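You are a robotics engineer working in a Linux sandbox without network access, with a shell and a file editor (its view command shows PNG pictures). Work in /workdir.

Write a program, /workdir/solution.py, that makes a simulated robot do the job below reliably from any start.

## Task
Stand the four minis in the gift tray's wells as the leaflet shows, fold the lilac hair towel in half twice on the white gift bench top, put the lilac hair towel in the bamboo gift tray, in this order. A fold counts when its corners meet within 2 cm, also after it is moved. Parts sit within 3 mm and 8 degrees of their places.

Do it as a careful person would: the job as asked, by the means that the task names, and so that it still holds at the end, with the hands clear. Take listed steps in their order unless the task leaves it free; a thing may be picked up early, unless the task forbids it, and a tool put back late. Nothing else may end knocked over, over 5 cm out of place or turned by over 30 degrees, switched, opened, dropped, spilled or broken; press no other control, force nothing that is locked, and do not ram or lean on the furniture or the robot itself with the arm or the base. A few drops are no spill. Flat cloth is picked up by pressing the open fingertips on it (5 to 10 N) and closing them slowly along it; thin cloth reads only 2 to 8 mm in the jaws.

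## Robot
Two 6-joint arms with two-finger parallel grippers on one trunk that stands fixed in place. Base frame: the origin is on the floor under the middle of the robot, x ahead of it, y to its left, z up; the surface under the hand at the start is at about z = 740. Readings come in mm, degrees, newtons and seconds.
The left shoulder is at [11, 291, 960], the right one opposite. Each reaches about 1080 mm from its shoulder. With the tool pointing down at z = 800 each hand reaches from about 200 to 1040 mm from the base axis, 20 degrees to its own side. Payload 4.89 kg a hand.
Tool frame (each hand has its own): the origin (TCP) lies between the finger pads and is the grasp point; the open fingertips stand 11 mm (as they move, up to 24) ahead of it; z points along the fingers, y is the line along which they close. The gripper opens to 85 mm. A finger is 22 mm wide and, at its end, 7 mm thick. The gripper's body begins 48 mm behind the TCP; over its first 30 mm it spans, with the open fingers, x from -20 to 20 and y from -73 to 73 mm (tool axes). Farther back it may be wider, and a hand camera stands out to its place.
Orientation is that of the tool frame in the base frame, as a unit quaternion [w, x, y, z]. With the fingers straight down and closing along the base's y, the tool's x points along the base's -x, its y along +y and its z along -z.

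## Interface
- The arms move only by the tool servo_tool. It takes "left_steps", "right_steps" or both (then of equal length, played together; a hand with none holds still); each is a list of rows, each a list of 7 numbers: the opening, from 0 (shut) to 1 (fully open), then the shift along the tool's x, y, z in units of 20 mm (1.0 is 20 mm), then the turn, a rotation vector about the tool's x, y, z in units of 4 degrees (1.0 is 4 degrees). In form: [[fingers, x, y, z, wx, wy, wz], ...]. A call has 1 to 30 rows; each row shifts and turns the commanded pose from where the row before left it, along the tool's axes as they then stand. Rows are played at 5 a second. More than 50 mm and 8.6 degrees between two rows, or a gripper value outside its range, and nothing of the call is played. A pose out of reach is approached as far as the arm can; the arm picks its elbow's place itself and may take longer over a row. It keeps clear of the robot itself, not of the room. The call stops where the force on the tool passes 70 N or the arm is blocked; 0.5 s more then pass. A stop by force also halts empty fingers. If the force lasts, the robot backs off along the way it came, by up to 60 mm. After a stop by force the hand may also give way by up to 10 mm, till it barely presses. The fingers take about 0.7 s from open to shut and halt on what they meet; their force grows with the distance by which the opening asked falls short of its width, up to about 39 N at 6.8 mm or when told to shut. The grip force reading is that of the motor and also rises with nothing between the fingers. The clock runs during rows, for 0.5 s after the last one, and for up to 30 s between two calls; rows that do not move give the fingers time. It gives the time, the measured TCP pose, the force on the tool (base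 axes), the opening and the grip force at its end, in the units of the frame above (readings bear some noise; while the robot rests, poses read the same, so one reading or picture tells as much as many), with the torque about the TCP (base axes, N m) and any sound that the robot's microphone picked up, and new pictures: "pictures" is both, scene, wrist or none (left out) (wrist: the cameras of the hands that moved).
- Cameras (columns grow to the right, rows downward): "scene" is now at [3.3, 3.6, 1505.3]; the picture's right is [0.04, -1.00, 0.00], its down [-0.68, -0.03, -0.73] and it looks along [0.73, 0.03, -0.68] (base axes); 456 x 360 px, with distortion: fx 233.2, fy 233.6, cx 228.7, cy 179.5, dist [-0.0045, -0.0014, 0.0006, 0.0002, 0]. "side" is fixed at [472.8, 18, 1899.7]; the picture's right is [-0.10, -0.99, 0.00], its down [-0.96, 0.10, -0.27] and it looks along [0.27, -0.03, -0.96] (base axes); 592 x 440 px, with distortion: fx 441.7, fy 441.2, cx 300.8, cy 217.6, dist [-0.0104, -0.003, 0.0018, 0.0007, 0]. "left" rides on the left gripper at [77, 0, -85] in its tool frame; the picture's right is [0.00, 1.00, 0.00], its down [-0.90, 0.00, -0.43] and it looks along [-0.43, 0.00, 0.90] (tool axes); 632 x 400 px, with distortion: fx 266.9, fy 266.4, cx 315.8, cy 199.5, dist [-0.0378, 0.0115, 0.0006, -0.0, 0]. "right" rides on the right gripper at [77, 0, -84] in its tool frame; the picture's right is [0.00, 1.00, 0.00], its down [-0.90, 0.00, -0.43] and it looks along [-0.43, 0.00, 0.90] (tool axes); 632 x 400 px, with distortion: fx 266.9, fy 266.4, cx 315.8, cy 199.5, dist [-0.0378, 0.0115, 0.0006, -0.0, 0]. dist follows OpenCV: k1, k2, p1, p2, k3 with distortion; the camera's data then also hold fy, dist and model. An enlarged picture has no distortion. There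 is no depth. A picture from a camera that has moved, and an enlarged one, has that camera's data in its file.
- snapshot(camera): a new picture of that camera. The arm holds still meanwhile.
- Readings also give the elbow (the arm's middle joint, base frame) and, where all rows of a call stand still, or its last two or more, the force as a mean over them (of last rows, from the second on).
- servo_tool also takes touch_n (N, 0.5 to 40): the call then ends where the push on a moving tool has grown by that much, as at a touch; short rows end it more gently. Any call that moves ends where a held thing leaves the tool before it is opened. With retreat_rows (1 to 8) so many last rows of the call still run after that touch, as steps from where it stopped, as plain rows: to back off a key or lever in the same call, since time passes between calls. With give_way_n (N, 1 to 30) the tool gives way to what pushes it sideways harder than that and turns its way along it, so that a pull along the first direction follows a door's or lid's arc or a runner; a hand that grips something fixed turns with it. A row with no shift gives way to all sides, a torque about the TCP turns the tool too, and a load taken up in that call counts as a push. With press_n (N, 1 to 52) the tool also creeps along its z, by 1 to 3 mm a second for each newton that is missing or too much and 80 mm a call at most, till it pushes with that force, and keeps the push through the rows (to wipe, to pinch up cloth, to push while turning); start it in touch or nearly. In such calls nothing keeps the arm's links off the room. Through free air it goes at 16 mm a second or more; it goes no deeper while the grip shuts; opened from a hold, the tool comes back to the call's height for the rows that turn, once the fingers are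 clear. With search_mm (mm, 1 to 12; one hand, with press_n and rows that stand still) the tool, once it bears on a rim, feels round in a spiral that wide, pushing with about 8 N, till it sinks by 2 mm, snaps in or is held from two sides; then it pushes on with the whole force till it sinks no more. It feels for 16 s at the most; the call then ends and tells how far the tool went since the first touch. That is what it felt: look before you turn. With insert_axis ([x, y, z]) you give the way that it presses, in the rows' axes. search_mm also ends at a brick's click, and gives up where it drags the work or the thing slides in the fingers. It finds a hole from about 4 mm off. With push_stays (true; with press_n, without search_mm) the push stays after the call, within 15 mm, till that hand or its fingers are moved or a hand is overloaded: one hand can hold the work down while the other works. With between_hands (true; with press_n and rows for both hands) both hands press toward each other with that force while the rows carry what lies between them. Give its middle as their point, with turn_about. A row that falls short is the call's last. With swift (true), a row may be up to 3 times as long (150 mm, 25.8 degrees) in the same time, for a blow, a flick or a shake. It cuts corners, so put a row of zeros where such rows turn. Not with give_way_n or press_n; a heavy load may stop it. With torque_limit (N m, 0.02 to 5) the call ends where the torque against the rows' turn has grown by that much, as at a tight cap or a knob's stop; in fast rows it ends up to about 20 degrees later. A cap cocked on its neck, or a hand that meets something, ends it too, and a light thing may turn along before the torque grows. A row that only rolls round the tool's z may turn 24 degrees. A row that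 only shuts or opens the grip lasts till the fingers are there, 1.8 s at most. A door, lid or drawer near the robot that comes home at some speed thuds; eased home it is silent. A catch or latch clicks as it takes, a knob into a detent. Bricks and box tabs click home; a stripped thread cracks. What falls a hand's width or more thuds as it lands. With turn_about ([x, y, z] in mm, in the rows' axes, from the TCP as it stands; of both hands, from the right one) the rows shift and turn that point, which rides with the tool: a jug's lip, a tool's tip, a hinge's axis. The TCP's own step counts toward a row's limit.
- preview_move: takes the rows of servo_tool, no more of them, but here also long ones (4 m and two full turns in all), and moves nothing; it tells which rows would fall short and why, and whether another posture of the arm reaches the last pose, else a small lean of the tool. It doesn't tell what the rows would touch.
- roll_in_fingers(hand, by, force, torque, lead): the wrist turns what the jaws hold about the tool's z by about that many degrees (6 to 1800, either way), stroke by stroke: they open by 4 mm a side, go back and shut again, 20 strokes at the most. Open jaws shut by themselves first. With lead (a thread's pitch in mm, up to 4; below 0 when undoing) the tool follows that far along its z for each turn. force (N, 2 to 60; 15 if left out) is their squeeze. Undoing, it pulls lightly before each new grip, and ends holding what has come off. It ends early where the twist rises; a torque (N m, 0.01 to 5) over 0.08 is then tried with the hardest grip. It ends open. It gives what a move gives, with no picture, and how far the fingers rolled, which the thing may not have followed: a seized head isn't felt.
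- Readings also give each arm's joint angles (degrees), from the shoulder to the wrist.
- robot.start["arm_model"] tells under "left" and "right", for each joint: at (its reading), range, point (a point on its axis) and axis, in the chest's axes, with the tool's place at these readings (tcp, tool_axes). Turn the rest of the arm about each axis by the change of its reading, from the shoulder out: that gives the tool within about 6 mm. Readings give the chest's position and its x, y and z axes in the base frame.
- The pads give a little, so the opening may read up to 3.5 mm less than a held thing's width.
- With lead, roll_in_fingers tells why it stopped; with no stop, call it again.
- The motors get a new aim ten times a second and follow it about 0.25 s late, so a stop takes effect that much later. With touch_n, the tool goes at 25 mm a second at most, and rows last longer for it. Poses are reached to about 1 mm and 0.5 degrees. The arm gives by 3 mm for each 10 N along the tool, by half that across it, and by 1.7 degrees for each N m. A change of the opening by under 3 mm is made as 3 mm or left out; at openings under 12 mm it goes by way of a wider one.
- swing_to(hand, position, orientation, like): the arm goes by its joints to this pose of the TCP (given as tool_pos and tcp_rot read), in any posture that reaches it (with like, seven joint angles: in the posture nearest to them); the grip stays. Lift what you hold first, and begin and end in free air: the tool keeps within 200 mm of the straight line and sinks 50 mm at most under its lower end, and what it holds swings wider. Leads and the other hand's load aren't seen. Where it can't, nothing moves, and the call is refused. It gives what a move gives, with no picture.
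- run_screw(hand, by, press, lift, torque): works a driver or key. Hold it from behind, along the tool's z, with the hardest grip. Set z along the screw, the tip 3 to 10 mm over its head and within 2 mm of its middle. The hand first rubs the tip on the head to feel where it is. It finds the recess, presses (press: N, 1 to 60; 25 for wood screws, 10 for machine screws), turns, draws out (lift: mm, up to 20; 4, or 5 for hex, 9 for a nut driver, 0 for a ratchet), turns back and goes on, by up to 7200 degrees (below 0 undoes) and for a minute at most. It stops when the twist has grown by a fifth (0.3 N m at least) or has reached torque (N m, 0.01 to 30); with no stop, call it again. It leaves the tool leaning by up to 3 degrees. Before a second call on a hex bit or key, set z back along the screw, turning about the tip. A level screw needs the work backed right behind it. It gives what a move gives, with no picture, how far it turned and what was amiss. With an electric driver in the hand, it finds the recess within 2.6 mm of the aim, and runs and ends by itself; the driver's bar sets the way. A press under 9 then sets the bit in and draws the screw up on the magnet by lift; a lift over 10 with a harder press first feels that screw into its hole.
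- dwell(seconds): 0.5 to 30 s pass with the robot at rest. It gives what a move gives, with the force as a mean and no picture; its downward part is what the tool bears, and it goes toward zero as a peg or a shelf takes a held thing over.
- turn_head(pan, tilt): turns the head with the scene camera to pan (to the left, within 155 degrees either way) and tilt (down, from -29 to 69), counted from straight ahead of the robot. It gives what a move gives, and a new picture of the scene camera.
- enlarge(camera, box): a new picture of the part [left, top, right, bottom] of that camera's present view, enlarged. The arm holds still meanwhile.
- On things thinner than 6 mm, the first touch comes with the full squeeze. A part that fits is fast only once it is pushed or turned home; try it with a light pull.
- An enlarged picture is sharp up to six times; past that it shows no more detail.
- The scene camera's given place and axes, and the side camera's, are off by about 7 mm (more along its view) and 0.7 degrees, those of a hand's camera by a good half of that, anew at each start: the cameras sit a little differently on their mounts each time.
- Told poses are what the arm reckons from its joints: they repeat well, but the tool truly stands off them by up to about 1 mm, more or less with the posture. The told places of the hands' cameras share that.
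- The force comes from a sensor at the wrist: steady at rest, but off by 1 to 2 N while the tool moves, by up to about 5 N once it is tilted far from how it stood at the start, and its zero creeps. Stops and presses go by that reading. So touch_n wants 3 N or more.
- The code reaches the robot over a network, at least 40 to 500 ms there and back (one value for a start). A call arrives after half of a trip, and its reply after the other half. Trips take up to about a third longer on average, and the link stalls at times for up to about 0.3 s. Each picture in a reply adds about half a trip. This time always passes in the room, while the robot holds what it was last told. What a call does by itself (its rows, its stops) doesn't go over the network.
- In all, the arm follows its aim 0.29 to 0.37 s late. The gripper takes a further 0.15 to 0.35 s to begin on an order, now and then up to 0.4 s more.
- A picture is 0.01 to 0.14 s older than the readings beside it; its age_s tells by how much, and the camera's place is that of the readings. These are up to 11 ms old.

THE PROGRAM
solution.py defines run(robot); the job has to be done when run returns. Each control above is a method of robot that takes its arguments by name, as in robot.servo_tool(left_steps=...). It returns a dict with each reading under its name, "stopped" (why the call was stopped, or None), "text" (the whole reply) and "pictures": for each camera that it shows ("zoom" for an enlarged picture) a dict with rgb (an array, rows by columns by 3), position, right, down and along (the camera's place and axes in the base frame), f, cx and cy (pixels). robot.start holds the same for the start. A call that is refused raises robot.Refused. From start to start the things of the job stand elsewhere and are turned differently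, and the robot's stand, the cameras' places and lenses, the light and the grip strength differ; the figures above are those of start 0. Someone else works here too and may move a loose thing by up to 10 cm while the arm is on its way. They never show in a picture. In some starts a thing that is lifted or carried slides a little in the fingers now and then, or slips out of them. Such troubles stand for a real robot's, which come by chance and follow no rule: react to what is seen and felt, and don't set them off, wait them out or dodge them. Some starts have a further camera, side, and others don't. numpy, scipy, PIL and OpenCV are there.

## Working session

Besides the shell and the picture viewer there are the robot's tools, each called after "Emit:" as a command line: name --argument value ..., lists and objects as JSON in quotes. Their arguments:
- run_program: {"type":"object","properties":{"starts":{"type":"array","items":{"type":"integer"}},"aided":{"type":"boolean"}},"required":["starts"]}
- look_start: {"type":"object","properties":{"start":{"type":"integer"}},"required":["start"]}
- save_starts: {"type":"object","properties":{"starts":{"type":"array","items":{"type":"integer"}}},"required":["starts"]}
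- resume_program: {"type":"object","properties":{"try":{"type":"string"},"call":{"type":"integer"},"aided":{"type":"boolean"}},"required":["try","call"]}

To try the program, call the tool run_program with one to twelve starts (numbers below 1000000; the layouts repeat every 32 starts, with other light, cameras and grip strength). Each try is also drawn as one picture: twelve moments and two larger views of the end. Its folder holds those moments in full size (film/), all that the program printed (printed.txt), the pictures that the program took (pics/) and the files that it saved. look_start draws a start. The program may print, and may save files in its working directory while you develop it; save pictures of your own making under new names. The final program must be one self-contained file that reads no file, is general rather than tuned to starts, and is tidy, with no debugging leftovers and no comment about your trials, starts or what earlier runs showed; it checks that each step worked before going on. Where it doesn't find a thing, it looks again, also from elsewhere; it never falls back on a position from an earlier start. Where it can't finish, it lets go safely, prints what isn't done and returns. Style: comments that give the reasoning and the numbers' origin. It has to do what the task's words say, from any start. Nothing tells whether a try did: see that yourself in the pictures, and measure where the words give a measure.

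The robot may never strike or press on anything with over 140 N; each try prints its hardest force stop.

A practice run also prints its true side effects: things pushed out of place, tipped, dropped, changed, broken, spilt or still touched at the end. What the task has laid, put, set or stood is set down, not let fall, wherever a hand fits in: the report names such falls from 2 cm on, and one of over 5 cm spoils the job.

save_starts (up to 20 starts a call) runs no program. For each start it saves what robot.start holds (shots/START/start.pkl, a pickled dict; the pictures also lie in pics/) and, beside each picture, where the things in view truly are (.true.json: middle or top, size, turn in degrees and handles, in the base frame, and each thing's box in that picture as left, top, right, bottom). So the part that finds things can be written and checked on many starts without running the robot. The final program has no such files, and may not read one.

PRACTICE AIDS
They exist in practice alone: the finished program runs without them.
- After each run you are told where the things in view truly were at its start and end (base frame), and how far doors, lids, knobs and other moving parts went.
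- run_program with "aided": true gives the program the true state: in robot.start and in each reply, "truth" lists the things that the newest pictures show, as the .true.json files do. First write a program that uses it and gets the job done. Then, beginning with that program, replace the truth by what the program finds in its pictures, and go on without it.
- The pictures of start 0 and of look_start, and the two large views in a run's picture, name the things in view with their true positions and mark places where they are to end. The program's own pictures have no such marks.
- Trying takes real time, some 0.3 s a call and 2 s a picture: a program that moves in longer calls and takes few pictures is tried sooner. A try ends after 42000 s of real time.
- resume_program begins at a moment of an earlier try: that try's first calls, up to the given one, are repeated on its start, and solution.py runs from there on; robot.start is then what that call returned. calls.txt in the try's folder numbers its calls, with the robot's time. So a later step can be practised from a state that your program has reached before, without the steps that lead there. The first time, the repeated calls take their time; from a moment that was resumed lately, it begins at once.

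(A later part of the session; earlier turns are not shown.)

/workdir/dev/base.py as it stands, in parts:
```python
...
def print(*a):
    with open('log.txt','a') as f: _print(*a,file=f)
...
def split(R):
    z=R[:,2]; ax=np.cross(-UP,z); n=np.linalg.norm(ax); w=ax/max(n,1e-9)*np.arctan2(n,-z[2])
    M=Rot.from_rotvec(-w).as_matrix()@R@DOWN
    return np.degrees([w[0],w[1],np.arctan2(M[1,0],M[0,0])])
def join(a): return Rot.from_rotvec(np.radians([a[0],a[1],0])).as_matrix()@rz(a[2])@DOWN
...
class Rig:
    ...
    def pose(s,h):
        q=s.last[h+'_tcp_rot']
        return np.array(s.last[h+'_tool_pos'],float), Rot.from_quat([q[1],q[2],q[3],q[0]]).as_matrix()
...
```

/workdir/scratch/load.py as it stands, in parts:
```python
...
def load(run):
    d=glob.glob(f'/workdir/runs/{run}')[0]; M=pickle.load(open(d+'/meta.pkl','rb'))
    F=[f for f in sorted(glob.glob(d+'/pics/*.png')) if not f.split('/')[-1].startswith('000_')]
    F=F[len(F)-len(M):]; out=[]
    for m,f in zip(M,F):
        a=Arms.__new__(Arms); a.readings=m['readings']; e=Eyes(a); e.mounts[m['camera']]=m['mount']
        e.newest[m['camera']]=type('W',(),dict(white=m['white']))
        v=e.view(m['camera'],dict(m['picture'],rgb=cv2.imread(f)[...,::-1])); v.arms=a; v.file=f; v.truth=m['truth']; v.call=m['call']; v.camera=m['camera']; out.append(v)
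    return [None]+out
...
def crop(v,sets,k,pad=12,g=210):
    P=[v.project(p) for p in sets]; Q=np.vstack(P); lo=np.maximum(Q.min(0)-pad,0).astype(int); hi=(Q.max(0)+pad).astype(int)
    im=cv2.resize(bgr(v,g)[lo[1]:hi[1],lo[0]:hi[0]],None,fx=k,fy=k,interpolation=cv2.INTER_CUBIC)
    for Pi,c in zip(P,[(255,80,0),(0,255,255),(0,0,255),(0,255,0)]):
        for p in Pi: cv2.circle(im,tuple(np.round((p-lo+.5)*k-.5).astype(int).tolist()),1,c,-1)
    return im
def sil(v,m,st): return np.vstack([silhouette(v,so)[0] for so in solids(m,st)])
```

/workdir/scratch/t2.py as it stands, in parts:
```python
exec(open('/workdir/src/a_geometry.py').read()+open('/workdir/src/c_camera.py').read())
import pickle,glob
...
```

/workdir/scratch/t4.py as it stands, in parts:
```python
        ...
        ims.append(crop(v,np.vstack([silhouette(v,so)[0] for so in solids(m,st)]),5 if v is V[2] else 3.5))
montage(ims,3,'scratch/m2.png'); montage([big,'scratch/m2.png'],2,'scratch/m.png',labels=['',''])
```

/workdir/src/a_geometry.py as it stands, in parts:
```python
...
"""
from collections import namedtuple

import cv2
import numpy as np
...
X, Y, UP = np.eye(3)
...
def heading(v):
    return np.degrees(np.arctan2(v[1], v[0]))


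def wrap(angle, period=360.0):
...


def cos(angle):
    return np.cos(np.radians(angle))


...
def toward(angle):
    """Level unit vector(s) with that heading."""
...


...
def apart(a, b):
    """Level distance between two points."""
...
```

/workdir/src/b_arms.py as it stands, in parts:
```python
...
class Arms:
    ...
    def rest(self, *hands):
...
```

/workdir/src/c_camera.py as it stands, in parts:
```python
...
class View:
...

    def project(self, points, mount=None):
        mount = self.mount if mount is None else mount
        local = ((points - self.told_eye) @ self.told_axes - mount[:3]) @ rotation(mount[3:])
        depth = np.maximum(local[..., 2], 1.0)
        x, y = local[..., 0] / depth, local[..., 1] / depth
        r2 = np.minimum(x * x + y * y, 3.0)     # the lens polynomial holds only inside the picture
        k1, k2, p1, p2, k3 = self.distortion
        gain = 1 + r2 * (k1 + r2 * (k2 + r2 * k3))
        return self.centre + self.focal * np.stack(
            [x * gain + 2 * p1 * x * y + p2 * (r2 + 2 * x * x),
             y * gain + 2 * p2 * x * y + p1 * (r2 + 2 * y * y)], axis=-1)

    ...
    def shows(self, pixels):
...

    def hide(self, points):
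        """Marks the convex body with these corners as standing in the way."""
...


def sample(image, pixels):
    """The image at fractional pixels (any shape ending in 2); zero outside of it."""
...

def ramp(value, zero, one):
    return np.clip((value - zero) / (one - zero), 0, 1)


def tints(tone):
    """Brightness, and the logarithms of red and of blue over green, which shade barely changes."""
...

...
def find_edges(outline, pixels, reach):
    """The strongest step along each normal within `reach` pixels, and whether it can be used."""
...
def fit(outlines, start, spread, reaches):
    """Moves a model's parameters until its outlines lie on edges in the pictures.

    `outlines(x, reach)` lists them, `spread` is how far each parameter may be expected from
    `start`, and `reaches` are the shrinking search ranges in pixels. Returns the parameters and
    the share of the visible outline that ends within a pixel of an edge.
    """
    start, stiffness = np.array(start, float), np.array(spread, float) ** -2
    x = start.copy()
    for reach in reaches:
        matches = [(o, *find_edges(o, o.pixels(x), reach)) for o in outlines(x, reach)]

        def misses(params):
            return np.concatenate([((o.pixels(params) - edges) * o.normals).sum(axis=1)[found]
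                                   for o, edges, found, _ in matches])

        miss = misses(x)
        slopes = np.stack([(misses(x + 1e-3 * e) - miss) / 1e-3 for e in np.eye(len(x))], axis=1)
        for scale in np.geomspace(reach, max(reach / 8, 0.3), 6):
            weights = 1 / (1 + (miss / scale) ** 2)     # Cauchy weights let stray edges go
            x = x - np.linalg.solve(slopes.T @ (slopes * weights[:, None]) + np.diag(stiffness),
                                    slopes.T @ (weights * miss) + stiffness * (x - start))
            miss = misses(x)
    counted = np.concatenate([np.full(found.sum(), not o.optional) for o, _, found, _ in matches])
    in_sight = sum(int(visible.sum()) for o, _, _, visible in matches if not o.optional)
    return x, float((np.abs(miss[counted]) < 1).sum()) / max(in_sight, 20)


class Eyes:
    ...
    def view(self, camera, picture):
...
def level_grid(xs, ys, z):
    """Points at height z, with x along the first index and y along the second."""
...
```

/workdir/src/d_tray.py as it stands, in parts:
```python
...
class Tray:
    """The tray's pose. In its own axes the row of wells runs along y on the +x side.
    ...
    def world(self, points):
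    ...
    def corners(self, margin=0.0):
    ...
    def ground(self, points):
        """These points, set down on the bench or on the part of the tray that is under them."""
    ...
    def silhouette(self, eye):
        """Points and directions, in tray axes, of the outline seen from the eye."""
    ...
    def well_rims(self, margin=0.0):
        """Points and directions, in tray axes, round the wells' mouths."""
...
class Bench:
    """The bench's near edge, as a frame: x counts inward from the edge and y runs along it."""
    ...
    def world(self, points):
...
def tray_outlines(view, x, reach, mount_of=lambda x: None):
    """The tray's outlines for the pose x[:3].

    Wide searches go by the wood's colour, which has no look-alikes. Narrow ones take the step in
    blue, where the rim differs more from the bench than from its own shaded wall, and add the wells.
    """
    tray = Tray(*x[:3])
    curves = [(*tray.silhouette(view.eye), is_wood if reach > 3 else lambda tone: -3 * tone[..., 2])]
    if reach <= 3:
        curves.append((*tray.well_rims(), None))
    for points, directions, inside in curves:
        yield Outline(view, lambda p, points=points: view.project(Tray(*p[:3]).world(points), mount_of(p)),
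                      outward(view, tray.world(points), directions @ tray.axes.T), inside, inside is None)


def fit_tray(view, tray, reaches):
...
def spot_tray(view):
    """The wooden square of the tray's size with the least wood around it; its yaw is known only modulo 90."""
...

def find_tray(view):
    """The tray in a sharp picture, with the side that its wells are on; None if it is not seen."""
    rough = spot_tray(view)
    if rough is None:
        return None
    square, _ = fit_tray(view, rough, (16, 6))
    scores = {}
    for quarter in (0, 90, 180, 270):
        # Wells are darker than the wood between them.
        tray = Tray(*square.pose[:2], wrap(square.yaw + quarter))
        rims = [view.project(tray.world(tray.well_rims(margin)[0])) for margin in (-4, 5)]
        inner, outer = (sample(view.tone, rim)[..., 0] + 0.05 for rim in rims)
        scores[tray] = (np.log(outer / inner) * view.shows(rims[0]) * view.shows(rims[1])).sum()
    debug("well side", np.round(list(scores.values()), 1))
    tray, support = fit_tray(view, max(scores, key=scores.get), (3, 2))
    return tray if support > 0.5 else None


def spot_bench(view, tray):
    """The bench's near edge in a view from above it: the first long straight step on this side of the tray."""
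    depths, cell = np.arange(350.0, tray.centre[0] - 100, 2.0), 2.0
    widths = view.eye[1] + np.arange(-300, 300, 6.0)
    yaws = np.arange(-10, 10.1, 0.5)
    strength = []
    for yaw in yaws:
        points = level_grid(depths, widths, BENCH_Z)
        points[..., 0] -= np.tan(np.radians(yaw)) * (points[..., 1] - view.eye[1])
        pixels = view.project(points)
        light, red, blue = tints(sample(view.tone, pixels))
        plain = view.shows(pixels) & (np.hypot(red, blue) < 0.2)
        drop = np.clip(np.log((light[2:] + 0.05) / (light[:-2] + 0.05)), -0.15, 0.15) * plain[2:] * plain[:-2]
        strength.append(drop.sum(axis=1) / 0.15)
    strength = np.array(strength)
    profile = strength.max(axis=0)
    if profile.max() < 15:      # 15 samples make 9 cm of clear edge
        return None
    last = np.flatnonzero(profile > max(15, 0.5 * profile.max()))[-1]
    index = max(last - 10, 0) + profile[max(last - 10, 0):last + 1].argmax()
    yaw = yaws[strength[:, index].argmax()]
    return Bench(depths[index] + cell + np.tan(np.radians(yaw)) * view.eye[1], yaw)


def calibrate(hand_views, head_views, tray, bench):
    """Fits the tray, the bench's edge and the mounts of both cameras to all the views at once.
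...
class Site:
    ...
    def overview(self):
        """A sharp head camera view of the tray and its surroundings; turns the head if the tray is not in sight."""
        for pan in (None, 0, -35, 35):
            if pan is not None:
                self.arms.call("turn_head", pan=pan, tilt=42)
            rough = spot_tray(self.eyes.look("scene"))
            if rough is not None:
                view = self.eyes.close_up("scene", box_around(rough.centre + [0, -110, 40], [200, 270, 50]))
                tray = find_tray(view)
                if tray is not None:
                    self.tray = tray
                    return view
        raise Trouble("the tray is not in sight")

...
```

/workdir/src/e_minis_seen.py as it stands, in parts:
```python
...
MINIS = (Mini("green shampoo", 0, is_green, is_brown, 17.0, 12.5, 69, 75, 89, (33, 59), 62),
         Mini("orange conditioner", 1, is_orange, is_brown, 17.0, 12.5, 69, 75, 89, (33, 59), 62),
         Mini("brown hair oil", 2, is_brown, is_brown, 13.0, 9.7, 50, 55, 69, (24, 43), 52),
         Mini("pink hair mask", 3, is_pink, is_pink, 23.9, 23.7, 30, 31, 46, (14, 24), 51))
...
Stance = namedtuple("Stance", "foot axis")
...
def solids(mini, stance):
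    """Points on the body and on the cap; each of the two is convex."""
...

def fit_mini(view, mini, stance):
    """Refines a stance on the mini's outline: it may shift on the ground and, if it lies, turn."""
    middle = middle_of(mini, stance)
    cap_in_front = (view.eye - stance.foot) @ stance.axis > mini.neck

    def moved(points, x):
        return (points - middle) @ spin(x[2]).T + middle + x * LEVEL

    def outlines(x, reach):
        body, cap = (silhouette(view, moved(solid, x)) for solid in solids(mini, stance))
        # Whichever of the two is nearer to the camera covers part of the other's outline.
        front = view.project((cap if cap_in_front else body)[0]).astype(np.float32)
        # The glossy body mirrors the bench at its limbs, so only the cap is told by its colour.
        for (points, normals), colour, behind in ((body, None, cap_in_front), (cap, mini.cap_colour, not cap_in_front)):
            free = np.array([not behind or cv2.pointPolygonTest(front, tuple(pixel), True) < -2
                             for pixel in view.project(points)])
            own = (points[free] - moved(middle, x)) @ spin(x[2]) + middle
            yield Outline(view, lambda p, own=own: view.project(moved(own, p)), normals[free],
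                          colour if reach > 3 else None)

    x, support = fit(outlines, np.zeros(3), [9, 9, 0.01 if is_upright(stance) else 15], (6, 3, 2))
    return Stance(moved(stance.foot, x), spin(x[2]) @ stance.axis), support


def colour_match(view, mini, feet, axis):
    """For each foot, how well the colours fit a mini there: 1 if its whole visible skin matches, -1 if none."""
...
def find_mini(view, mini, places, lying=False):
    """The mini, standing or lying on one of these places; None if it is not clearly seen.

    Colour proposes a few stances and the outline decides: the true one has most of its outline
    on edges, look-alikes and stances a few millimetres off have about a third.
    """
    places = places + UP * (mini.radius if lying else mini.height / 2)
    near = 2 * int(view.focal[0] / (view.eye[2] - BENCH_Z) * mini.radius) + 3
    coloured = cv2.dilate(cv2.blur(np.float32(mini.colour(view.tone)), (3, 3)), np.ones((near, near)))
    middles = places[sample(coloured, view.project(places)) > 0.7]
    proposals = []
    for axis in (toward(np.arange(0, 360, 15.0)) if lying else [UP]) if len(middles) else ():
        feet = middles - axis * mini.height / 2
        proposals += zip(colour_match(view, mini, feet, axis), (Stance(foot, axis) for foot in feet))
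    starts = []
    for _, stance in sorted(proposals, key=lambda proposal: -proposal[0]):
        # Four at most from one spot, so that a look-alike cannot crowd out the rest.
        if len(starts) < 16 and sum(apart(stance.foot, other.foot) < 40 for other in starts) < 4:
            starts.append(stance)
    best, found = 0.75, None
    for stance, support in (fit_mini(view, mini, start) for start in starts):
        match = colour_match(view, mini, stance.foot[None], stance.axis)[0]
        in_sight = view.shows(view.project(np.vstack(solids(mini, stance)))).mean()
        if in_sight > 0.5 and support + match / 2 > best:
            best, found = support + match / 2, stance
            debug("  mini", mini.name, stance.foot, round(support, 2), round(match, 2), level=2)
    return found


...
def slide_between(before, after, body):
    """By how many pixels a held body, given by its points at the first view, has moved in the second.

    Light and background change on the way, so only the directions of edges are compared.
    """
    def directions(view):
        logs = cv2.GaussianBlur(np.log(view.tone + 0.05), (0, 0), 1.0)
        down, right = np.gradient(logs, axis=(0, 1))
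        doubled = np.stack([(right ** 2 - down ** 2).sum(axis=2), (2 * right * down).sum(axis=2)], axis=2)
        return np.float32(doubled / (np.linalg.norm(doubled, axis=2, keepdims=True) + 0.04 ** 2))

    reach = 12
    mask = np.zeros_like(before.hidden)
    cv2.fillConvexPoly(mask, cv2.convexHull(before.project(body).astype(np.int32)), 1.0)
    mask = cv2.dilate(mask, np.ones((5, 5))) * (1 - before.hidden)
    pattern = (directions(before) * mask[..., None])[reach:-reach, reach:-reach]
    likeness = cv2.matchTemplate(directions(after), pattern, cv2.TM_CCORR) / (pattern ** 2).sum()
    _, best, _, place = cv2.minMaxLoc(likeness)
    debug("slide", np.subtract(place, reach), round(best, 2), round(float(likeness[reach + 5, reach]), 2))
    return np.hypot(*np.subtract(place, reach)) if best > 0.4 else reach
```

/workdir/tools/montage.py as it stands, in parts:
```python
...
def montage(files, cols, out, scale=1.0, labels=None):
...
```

View /workdir/scratch/m.png

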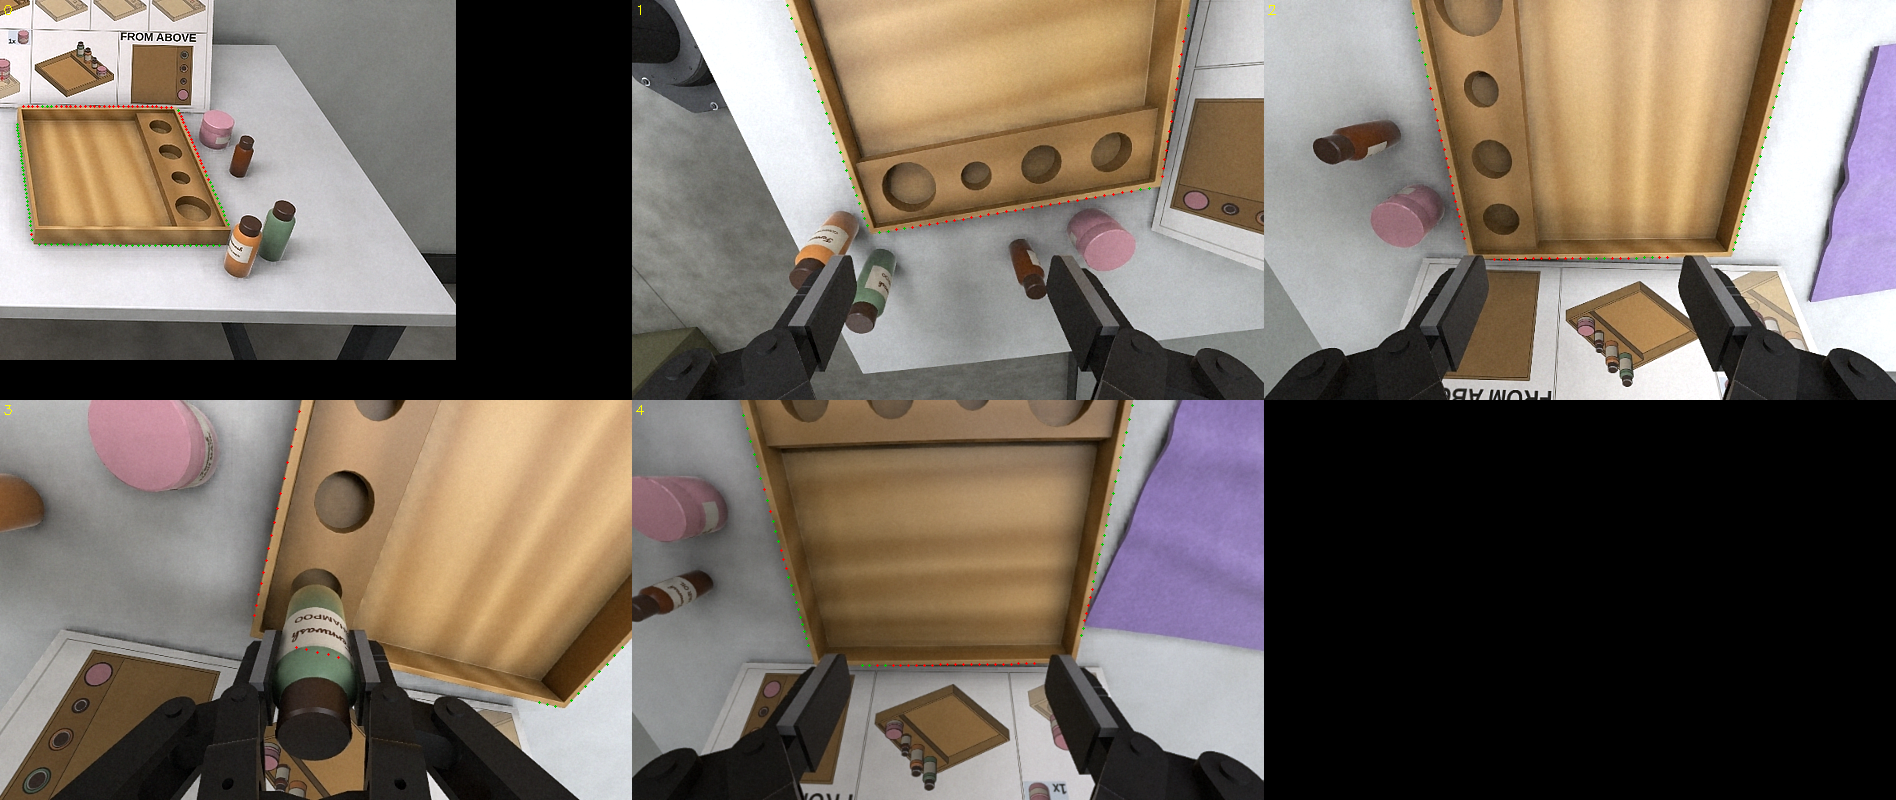

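```bash
cd /workdir && python3 - <<'EOF'
p='src/d_tray.py'; s=open(p).read()
s=s.replace('''Narrow ones take the step in
    blue, where the rim differs more from the bench than from its own shaded wall, and add the wells.''','''Narrow ones add the wells and
    take the step in red minus blue, which neither blur nor a shadow on the bench displaces.''')
s=s.replace("lambda tone: -3 * tone[..., 2]","lambda tone: tone @ [4, 0, -4]")
open(p,'w').write(s)
p='src/c_camera.py'; s=open(p).read()
s=s.replace('''    def project(self''','''    @cached_property
    def edge_directions(self):
        """Each pixel's edge normal with its angle doubled, so that it is all one which side is the brighter.

        The length is near 1 on any clear edge and near 0 in the camera's grain.
        """
        logs = cv2.GaussianBlur(np.log(self.tone + 0.05), (0, 0), 1.0)
        down, right = np.gradient(logs, axis=(0, 1))
        normals = doubled(right, down).sum(axis=2)
        return np.float32(normals / (np.linalg.norm(normals, axis=2, keepdims=True) + 0.04 ** 2))

    def project(self''')
s=s.replace('''def ramp(''','''def doubled(x, y):
    return np.stack([x * x - y * y, 2 * x * y], axis=-1)


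def ramp(''')
open(p,'w').write(s)
p='src/a_geometry.py'; s=open(p).read()
s=s.replace("from collections import namedtuple\n","from collections import namedtuple\nfrom functools import cached_property, partial\n")
open(p,'w').write(s)
p='src/e_minis_seen.py'; s=open(p).read()
a=s.index('    def directions(view):'); b=s.index('    reach = 12')
s=s[:a]+s[b:]
s=s.replace("directions(before)","before.edge_directions").replace("directions(after)","after.edge_directions")
s=s.replace('''        # Four at most from one spot, so that a look-alike cannot crowd out the rest.
        if len(starts) < 16 and sum(apart(stance.foot, other.foot) < 40 for other in starts) < 4:''','''        if len(starts) < 5 and all(apart(stance.foot, other.foot) > 25 for other in starts):''')
s=s.replace("(fit_mini(view, mini, start) for start in starts)","(fit_mini(view, mini, snap_to_edges(view, mini, start)) for start in starts)")
s=s.replace('''def fit_mini(''','''def snap_to_edges(view, mini, stance):
    """The stance, shifted by up to 15 to where its outline runs along the most edges."""
    points, normals = (np.vstack(part) for part in zip(*(silhouette(view, solid) for solid in solids(mini, stance))))
    steps = np.arange(-15, 15.1, 1.25)
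    shifts = level_grid(steps, steps, 0).reshape(-1, 3)
    along = sample(view.edge_directions, view.project(points + shifts[:, None])) * doubled(*normals.T)
    return Stance(stance.foot + shifts[along.sum(axis=(1, 2)).argmax()], stance.axis)


def fit_mini(''')
open(p,'w').write(s)
EOF
cat >> scratch/load.py <<'EOF'
def truth(start):
    T={}
    for f in glob.glob(f'/workdir/shots/{start%32}/pics/*.true.json'):
        J=json.load(open(f)); J=J if isinstance(J,list) else next(v for v in J.values() if isinstance(v,list))
        for t in J: T[t['name']+('_top' if 'top' in t else '')]=t
    return T
EOF
cat > scratch/t7.py <<'EOF'
exec(open('/workdir/scratch/load.py').read())
last=[None]
def debug(*a,**k):
    if a[0]=='  mini': last[0]=a[3:]
stat={m.name:[] for m in MINIS}
for d in sorted(glob.glob('/workdir/runs/017_*')):
    s=int(d.split('start')[1]); V=load(d.split('/')[-1]); T=truth(s); tr=T['bamboo gift tray']; tray=Tray(*tr['centre'][:2],tr['yaw']); E=T['white gift bench top_top']['top'][0]-310
    m0=[V[3].mount.copy(),V[2].mount.copy()]; V[3].mount[:]=0; V[2].mount[:]=0
    t,b=calibrate(V[3:7],[V[2],V[7]],find_tray(V[2]),Bench(E+3,.3))
    print(s,t.pose-tray.pose,round(b.origin[0]-E,1),round(b.yaw,2),[round(fit_tray(v,t,(2,))[1],2) for v in V[2:6]],end=' ')
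    g=t.ground(level_grid(np.arange(E,E+560,4.),np.arange(-900,500,4.),740).reshape(-1,3))
    first=24 if s in (66,137) else 10
    for i in (2,3,first,first+1):
        vw=V[i]
        if 'scene' in vw.file: continue
        for m in sorted(MINIS,key=lambda m:m.colour is is_brown):
            tt=[t for n,t in T.items() if n.startswith(m.name.split()[0])][0]; c=np.array([*tt['centre'][:2],740])
            vis=np.mean(vw.shows(vw.project(np.vstack(solids(m,Stance(c,UP))))))
            st=find_mini(vw,m,g)
            if st is None:
                if vis>.85: print(f'| {i} {m.name[:2]} NONE {fit_mini(vw,m,Stance(c,UP))[1]:.2f} {colour_match(vw,m,c[None],UP)[0]:.2f}',end='')
            else:
                if apart(st.foot,c)>4: print(f'| {i} {m.name[:2]} {apart(st.foot,c):.1f} {last[0][0]} {last[0][1]} v{vis:.1f}',end='')
                else: stat[m.name].append(last[0])
                for so in solids(m,st): vw.hide(so)
    print()
for k,v in stat.items(): print(k,len(v),np.percentile(v,[0,25,50,100],axis=0).T.round(2).tolist())
EOF
python3 scratch/t7.py
```

```text
Traceback (most recent call last):
  File "/workdir/scratch/t7.py", line 9, in <module>
    t,b=calibrate(V[3:7],[V[2],V[7]],find_tray(V[2]),Bench(E+3,.3))
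        ~~~~~~~~~^^^^^^^^^^^^^^^^^^^^^^^^^^^^^^^^^^^^^^^^^^^^^^^^^^
  File "/workdir/src/d_tray.py", line 176, in calibrate
    start = np.r_[tray.pose, bench.origin[0], bench.yaw, np.zeros(12)]
                  ^^^^^^^^^
AttributeError: 'NoneType' object has no attribute 'pose'
```

```bash
cd /workdir && cat > scratch/t6.py <<'EOF'
exec(open('/workdir/scratch/load.py').read())
ims=[]
for d in sorted(glob.glob('/workdir/runs/017_*')):
    s=int(d.split('start')[1]); V=load(d.split('/')[-1]); T=truth(s); tr=T['bamboo gift tray']; tray=Tray(*tr['centre'][:2],tr['yaw'])
    for i in (2,4):
        v=V[i]; out=[]
        o=next(tray_outlines(v,tray.pose,2)); P=o.pixels(tray.pose)
        for ins in (lambda t:t@[4,0,-4],lambda t:-3*t[...,2],lambda t:2*np.log((t[...,0]+.05)/(t[...,2]+.05)),is_wood):
            e,f,vis=find_edges(o._replace(inside=ins),P,3); r=((e-P)*o.normals).sum(1)
            out.append(' '.join(f'{np.median(r[k:k+32][f[k:k+32]]):4.1f}/{np.std(r[k:k+32][f[k:k+32]]):.1f}' if f[k:k+32].sum()>5 else '   --   ' for k in range(0,128,32))+f' {f.sum()/vis.sum():.2f}')
        print(f'{s:4d}',i,' | '.join(out))
    if s==1003: ims+=[crop(V[2],[tray.corners()],3)]
montage(ims,1,'scratch/m.png')
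EOF
python3 scratch/t6.py
```

```text
1003 2    --       --       --       --    0.04 |    --       --    -0.2/2.1  0.1/2.3 0.12 |    --       --       --       --    0.03 |    --       --       --       --    0.00
1003 4 -1.3/1.2    --       --       --    0.09 | -0.6/1.3  0.1/1.7    --       --    0.17 | -1.4/1.4    --       --       --    0.07 |    --       --       --       --    0.04
 101 2  0.2/0.4 -0.0/0.3 -0.1/0.6 -1.2/0.4 0.93 | -2.8/0.9 -0.0/0.8 -0.3/0.5 -1.0/0.5 0.91 | -2.5/1.2 -1.6/1.0 -0.9/0.9 -1.5/0.4 0.91 | -0.4/0.3 -0.8/0.3 -2.7/0.5 -1.9/0.4 0.98
 101 4  0.1/0.6 -0.3/0.3 -0.5/0.5    --    1.00 |  0.6/0.8  0.2/0.4 -0.4/0.6    --    0.86 |  0.5/0.7 -0.4/0.3 -0.8/0.6    --    1.00 | -0.2/0.7 -0.7/0.3 -1.4/0.5    --    1.00
 137 2 -0.1/0.2  0.1/0.3 -0.6/1.4 -0.8/0.3 0.96 | -3.0/1.3 -2.5/1.2 -0.4/0.7 -0.3/0.3 0.83 | -1.9/1.3 -2.5/0.1 -1.6/0.9 -0.9/0.4 0.86 | -0.5/0.2 -0.8/0.4 -2.3/0.3 -1.2/0.3 1.00
 137 4 -0.1/0.4 -0.2/0.2 -0.1/0.4    --    1.00 |  0.6/0.6  1.1/0.6  0.0/0.4    --    0.75 |  0.2/0.5  0.5/0.5 -0.2/0.4    --    1.00 | -0.5/0.5 -0.4/0.8 -0.8/0.3    --    1.00
2575 2 -0.8/0.5 -0.3/0.2  0.3/0.5 -0.6/0.3 1.00 | -1.1/1.0 -0.4/1.1  0.5/0.3 -0.5/0.3 0.88 | -0.9/0.6 -2.6/0.8  0.3/0.3 -0.7/0.4 0.94 | -1.2/0.4 -1.0/0.3 -0.3/0.5 -1.2/0.4 1.00
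2575 4 -1.4/0.7 -0.5/0.3  1.1/0.6    --    1.00 | -0.4/0.8 -0.2/0.4  1.2/0.6    --    0.88 | -1.2/0.7 -0.6/0.3  1.0/0.6    --    1.00 | -1.6/0.7 -0.8/0.3  0.3/0.5    --    1.00
3212 2 -0.9/0.2 -0.2/0.2  0.4/0.1 -0.9/0.1 1.00 |  0.5/1.1 -0.3/1.4  0.4/1.7 -0.7/0.1 0.89 | -0.5/0.3 -2.4/1.2 -3.1/1.5 -1.0/0.2 0.90 | -1.3/0.2 -0.9/0.5 -0.1/0.2 -1.5/0.2 1.00
3212 4 -1.1/0.4 -0.0/0.3  1.2/0.3    --    1.00 | -1.1/0.5  0.1/0.3  1.3/0.4    --    0.87 | -1.2/0.4 -0.3/0.4  0.9/0.3    --    1.00 | -1.6/0.4 -0.6/0.2  0.2/0.2    --    1.00
5009 2 -0.4/0.1  0.2/0.2  0.0/0.2 -1.6/0.1 1.00 | -0.4/1.1  0.9/2.0  0.2/0.2 -1.4/0.2 0.67 | -0.3/0.3 -2.0/1.2 -0.0/0.1 -1.8/0.1 0.93 | -0.8/0.1 -0.4/0.6 -0.3/0.2 -2.3/0.2 1.00
5009 4 -0.5/0.4  0.6/0.2  0.2/0.3    --    1.00 | -0.4/0.8  0.6/1.6  0.3/0.3    --    0.72 | -0.5/0.5  0.5/0.3  0.0/0.3    --    0.99 | -1.1/0.4  0.2/0.2 -0.5/0.1    --    1.00
  66 2 -0.8/0.3 -0.2/0.2 -0.7/0.3 -0.3/0.4 1.00 | -0.5/0.3 -0.1/1.1 -2.5/1.3 -0.2/0.4 0.91 | -1.1/0.3 -0.4/0.6 -2.8/0.8 -0.5/0.5 0.96 | -1.4/0.3 -0.7/0.3 -1.2/0.3 -2.0/0.9 0.84
  66 4    --    -0.3/0.6  0.4/0.4 -0.1/0.4 1.00 |    --     0.3/0.5  1.9/0.7  0.0/0.6 0.79 |    --    -0.3/0.6  1.4/0.7 -0.2/0.5 1.00 |    --    -0.4/0.7  0.6/0.8 -1.0/0.3 1.00
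  80 2 -2.1/0.7 -2.3/0.4 -0.9/0.6 -0.4/0.5 0.94 | -1.2/0.6 -2.2/0.4 -0.6/0.6 -0.7/0.7 0.93 | -1.7/0.6 -2.4/0.3 -0.9/0.6 -2.3/0.7 0.87 | -2.3/0.5 -2.7/0.3 -1.2/0.7 -1.0/0.4 0.84
  80 4    --       --     1.0/0.8    --    0.05 |    --       --     1.1/1.2    --    0.13 |    --       --       --       --    0.04 |    --       --       --       --    0.03
```

View /workdir/scratch/m.png

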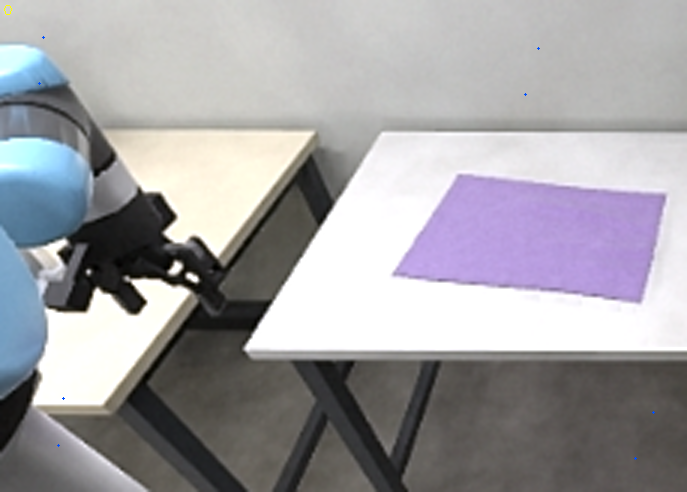

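```bash
cd /workdir && ls runs/017_start1003/pics/*.png | wc -l; ls runs/017_start1003/pics/ | grep png | head -16 | tr '\n' ' '; head -12 runs/017_start1003/calls.txt | cut -c1-110; head -5 runs/017_start1003/log.txt | cut -c1-200;  head -5 runs/017_start80/log.txt | cut -c1-200; python3 tools/montage.py scratch/m.png 4 0.9 $(ls runs/017_start1003/pics/00[1-9]*.png | head -4) $(ls runs/017_start80/pics/00[1-9]*.png | head -4)
```

```text
50
000_left.png 000_right.png 000_scene.png 000_side.png 002_scene.png 003_zoom.png 004_scene.png 005_scene.png 006_zoom.png 007_scene.png 008_scene.png 009_zoom.png 012_right.png 014_right.png 017_right.png 019_right.png 1 2.8 s servo_tool
2 3.0 s snapshot
3 4.2 s enlarge
4 6.6 s turn_head
5 6.8 s snapshot
6 7.9 s enlarge
7 10.5 s turn_head
8 10.8 s snapshot
9 11.7 s enlarge
10 16.1 s servo_tool
11 16.3 s snapshot
12 19.8 s servo_tool
[c3 p2 t3] well side [-6.8 -7.8 74.9  4.2]
[c6 p4 t7] well side [-6.1 -6.5 68.7  3.4]
[c9 p6 t10] well side [-7.  -6.7 87.9  3. ]
[c19 p11 t31] calibrated [ 826.52 -247.05  -92.08  600.31    0.02    1.14   -0.43    0.46    0.      0.11   -0.14   -1.28   -8.81    1.66    0.13    0.38   -0.39] 0.8883792048929664
[c22 p13 t33] well side [-7.1 -6.6 94.2  2.7]
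[c3 p2 t3] well side [ 4.2 74.   2.3 -1.8]
[c6 p4 t6] well side [ 5.2 75.3  2.7 -2.2]
[c9 p6 t10] well side [ 6.2 76.8  3.6  0.3]
[c12 p8 t15] well side [ 3.5 75.   3.3 -1.1]
[c22 p13 t37] calibrated [ 809.45 -225.21   89.62  650.47    0.03   -4.39    2.47   -5.29   -0.14    0.16   -0.05   -6.24   -2.74   -1.31    0.16   -0.21   -0.17] 0.9429708222811671
```

View /workdir/scratch/m.png

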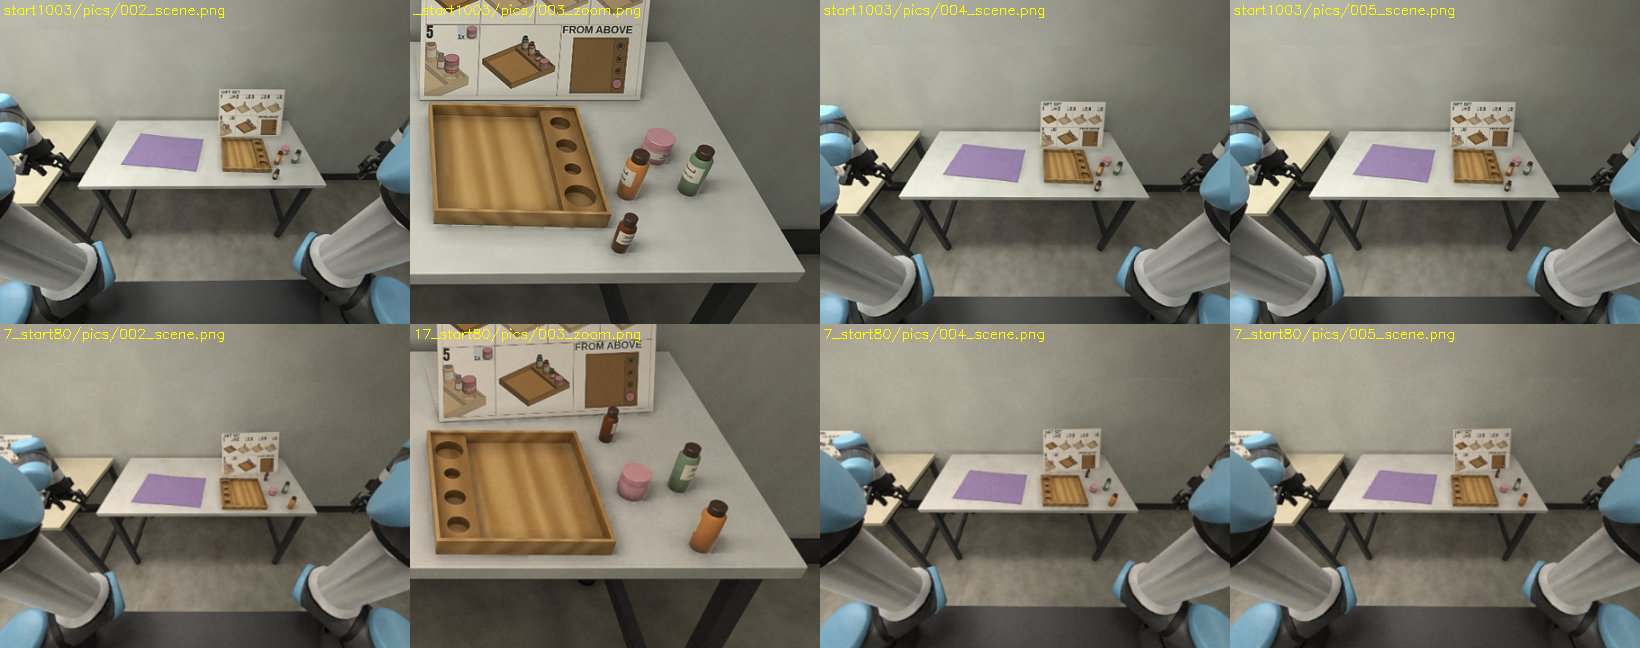

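```bash
cd /workdir && python3 - <<'EOF'
p='src/d_tray.py'; s=open(p).read()
a=s.index('def find_tray'); b=s.index('def spot_bench')
s=s[:a]+'''def find_tray(view, known=None):
    """The tray in a sharp picture; None if it is not seen.

    Empty wells are darker than the wood round them, which tells their side. Later, when they are
    filled, the side is the one that agrees with the `known` pose.
    """
    def darkness_of_wells(tray):
        rims = [view.project(tray.world(tray.well_rims(margin)[0])) for margin in (-4, 5)]
        inner, outer = (sample(view.tone, rim)[..., 0] + 0.05 for rim in rims)
        return (np.log(outer / inner) * view.shows(rims[0]) * view.shows(rims[1])).sum()

    rough = spot_tray(view)
    if rough is None:
        return None
    square, support = fit_tray(view, rough, (20, 10, 6))
    turns = [Tray(*square.pose[:2], wrap(square.yaw + quarter)) for quarter in (0, 90, 180, 270)]
    tray = max(turns, key=darkness_of_wells if known is None else lambda tray: cos(tray.yaw - known.yaw))
    return fit_tray(view, tray, (3, 2))[0] if support > 0.6 else None


'''+s[b:]
s=s.replace("tray = find_tray(view)\n","tray = find_tray(view, self.tray)\n")
open(p,'w').write(s)
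p='src/c_camera.py'; s=open(p).read()
s=s.replace("that ends within a pixel of an edge.","that ends within half of the last range from an edge.").replace("(np.abs(miss[counted]) < 1)","(np.abs(miss[counted]) < reaches[-1] / 2)")
open(p,'w').write(s)
p='scratch/load.py'; s=open(p).read()
s=s.replace("    F=F[len(F)-len(M):]; out=[]\n","""    K=[l.split()[3] for l in open(d+'/calls.txt') if l.split()[3] in ('snapshot','enlarge','turn_head')]
    F=[f for f,k in zip(F[::-1],K[::-1]) if k!='turn_head'][::-1]
    F=F[len(F)-len(M):]; out=[]
""")
open(p,'w').write(s)
p='scratch/t7.py'; s=open(p).read()
s=s.replace("    m0=[V[3]","    k=[i for i,v in enumerate(V) if v and v.camera=='right'][0]; V=V[k-3:]\n    m0=[V[3]")
open(p,'w').write(s)
EOF
python3 scratch/t7.py
```

```text
1003 [ 0.49 -1.13 -0.08] 0.3 0.0 [1.0, 1.0, 1.0, 1.0] | 3 gr NONE 0.63 -0.06| 3 or NONE 0.70 -0.05| 10 gr NONE 0.81 -0.47
101 [ 0.39 -0.35 -0.51] 0.7 -0.03 [0.98, 1.0, 1.0, 1.0] | 10 gr NONE 0.75 -0.21| 10 or NONE 0.69 -0.08| 10 br NONE 0.80 -0.08
137 [-0.22  0.05 -0.21] 0.0 -0.01 [0.95, 0.99, 1.0, 1.0] | 25 gr NONE 0.74 -0.65| 25 or NONE 0.80 -0.47
2575 [-0.51  0.95 -0.45] 0.1 0.0 [1.0, 1.0, 1.0, 1.0] | 10 gr NONE 0.74 -0.62
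3212 [-0.06  0.87 -0.18] 0.3 0.02 [0.99, 1.0, 1.0, 1.0] | 10 or NONE 0.67 -0.18
5009 [ 0.97  0.26 -0.17] 1.5 0.05 [0.98, 1.0, 1.0, 1.0] | 10 pi NONE 0.57 0.77
66 [ 0.07  0.3  -0.35] 0.4 -0.05 [1.0, 1.0, 0.99, 1.0] | 2 gr NONE 0.78 -0.10| 24 or NONE 0.71 -0.59
80 [ 0.44 -0.07 -0.41] 0.4 0.02 [0.98, 1.0, 1.0, 1.0] | 11 gr NONE 0.79 -0.69| 11 or NONE 0.60 -0.24
green shampoo 17 [[0.69, 0.76, 0.79, 0.89], [0.02, 0.22, 0.37, 0.59]]
orange conditioner 18 [[0.66, 0.72, 0.78, 0.9], [-0.05, 0.34, 0.43, 0.74]]
brown hair oil 19 [[0.53, 0.8, 0.84, 0.98], [0.36, 0.51, 0.63, 0.8]]
pink hair mask 21 [[0.57, 0.68, 0.74, 0.87], [0.54, 0.7, 0.87, 0.94]]
```

```bash
cd /workdir && cat > scratch/t6.py <<'EOF'
exec(open('/workdir/scratch/load.py').read())
ims=[]; D=[]
for d in sorted(glob.glob('/workdir/runs/017_*'))+sorted(glob.glob('/workdir/runs/016_*')):
    s=int(d.split('start')[1]); V=load(d.split('/')[-1]); T=truth(s); tr=T['bamboo gift tray']; tray=Tray(*tr['centre'][:2],tr['yaw'])
    k=[i for i,v in enumerate(V) if v and v.camera=='right'][0]; V=V[k-3:]
    first=24 if s in (66,137) else 10
    for i in (2,3,first,first+1):
        v=V[i]
        if 'scene' in v.file: continue
        def add(name,pts):
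            P=v.project(pts); P=P[v.shows(P)]
            if len(P): D.append((name,sample(v.tone,P[np.random.choice(len(P),25)])))
        add('wood',tray.ground(tray.world(np.c_[np.random.uniform(-130,130,(300,2)),np.zeros(300)])))
        for m in MINIS:
            tt=[t for n,t in T.items() if n.startswith(m.name.split()[0])][0]; c=np.array([*tt['centre'][:2],740])
            if np.mean(v.shows(v.project(np.vstack(solids(m,Stance(c,UP))))))<.9: continue
            st,su=fit_mini(v,m,Stance(c,UP)); c=st.foot; h=heading(v.eye-c); ar=toward(h+np.arange(-45,46,10.))
            add(m.name[:2],np.vstack([c+ar*m.radius+UP*z for z in np.linspace(m.label[1]+3,m.shoulder,3)]))
            if m.well<3: add('cap',c+toward(np.arange(0,360,20.))*m.cap_radius*.6+UP*m.height)
            add('bench',c+toward(h+np.arange(-90,91,10.))*(m.radius+10))
            if (s,i,m.well) in ((1003,10,0),(137,25,0),(137,25,1),(2575,10,0),(66,24,1),(80,11,0),(101,10,2),(5009,10,3)):
                ims.append(cv2.resize(crop(v,[sil(v,m,st)[::4]],2,40),(230,260))); print(s,m.name,v.white,np.array(tints(np.median(D[-3 if m.well<3 else -2][1],0))),np.array(tints(np.median(D[-1][1],0))))
col=dict(wood=(0,200,220),gr=(0,160,0),br=(30,30,150),pi=(200,120,255),cap=(0,0,0),bench=(170,170,170)); col['or']=(0,110,255)
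im=np.full((520,1040,3),255,np.uint8)
for x in np.arange(-.4,1.0,.2):
    cv2.line(im,(int((x+.4)*400),0),(int((x+.4)*400),520),(225,225,225)); cv2.putText(im,f'{x:.1f}',(int((x+.4)*400),515),0,.4,(0,0,0))
for y in np.arange(-1,.31,.2):
    cv2.line(im,(0,int((.3-y)*400)),(520,int((.3-y)*400)),(225,225,225)); cv2.putText(im,f'{y:.1f}',(0,int((.3-y)*400)),0,.4,(0,0,0))
for y in np.arange(0,1.3,.2):
    cv2.line(im,(560,int(520-y*400)),(1040,int(520-y*400)),(225,225,225)); cv2.putText(im,f'{y:.1f}',(560,int(520-y*400)),0,.4,(0,0,0))
for x in np.arange(-.3,.5,.1): cv2.line(im,(int(760+x*600),0),(int(760+x*600),520),(225,225,225)); cv2.putText(im,f'{x:.1f}',(int(760+x*600),515),0,.4,(0,0,0))
for n,t in D:
    for l,r,b in zip(*tints(t)):
        cv2.circle(im,(int((r+.4)*400),int((.3-b)*400)),1,col[n],-1); cv2.circle(im,(int(760+(r+.45*b)*600),int(520-l*400)),1,col[n],-1)
montage(ims,4,'scratch/m2.png'); montage(['scratch/m2.png',im],2,'scratch/m.png',labels=['',''])
EOF
python3 scratch/t6.py
```

```text
1003 green shampoo [169. 162. 148.] [ 0.35 -0.17 -0.2 ] [ 0.64 -0.02 -0.01]
101 brown hair oil [151. 148. 139.] [ 0.37  0.24 -0.22] [ 0.68  0.01 -0.02]
137 green shampoo [175. 170. 155.] [ 0.45 -0.13 -0.17] [ 0.91 -0.01  0.02]
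137 orange conditioner [175. 170. 155.] [ 0.51  0.33 -0.48] [0.68 0.05 0.03]
2575 green shampoo [167. 160. 139.] [ 0.38 -0.12 -0.17] [0.84 0.   0.01]
5009 pink hair mask [154. 150. 139.] [0.56 0.29 0.02] [ 0.73  0.01 -0.01]
66 orange conditioner [184. 175. 153.] [ 0.53  0.33 -0.35] [ 0.8  -0.01  0.02]
80 green shampoo [140. 148. 142.] [ 0.44 -0.17 -0.19] [ 1.   -0.01  0.01]
```

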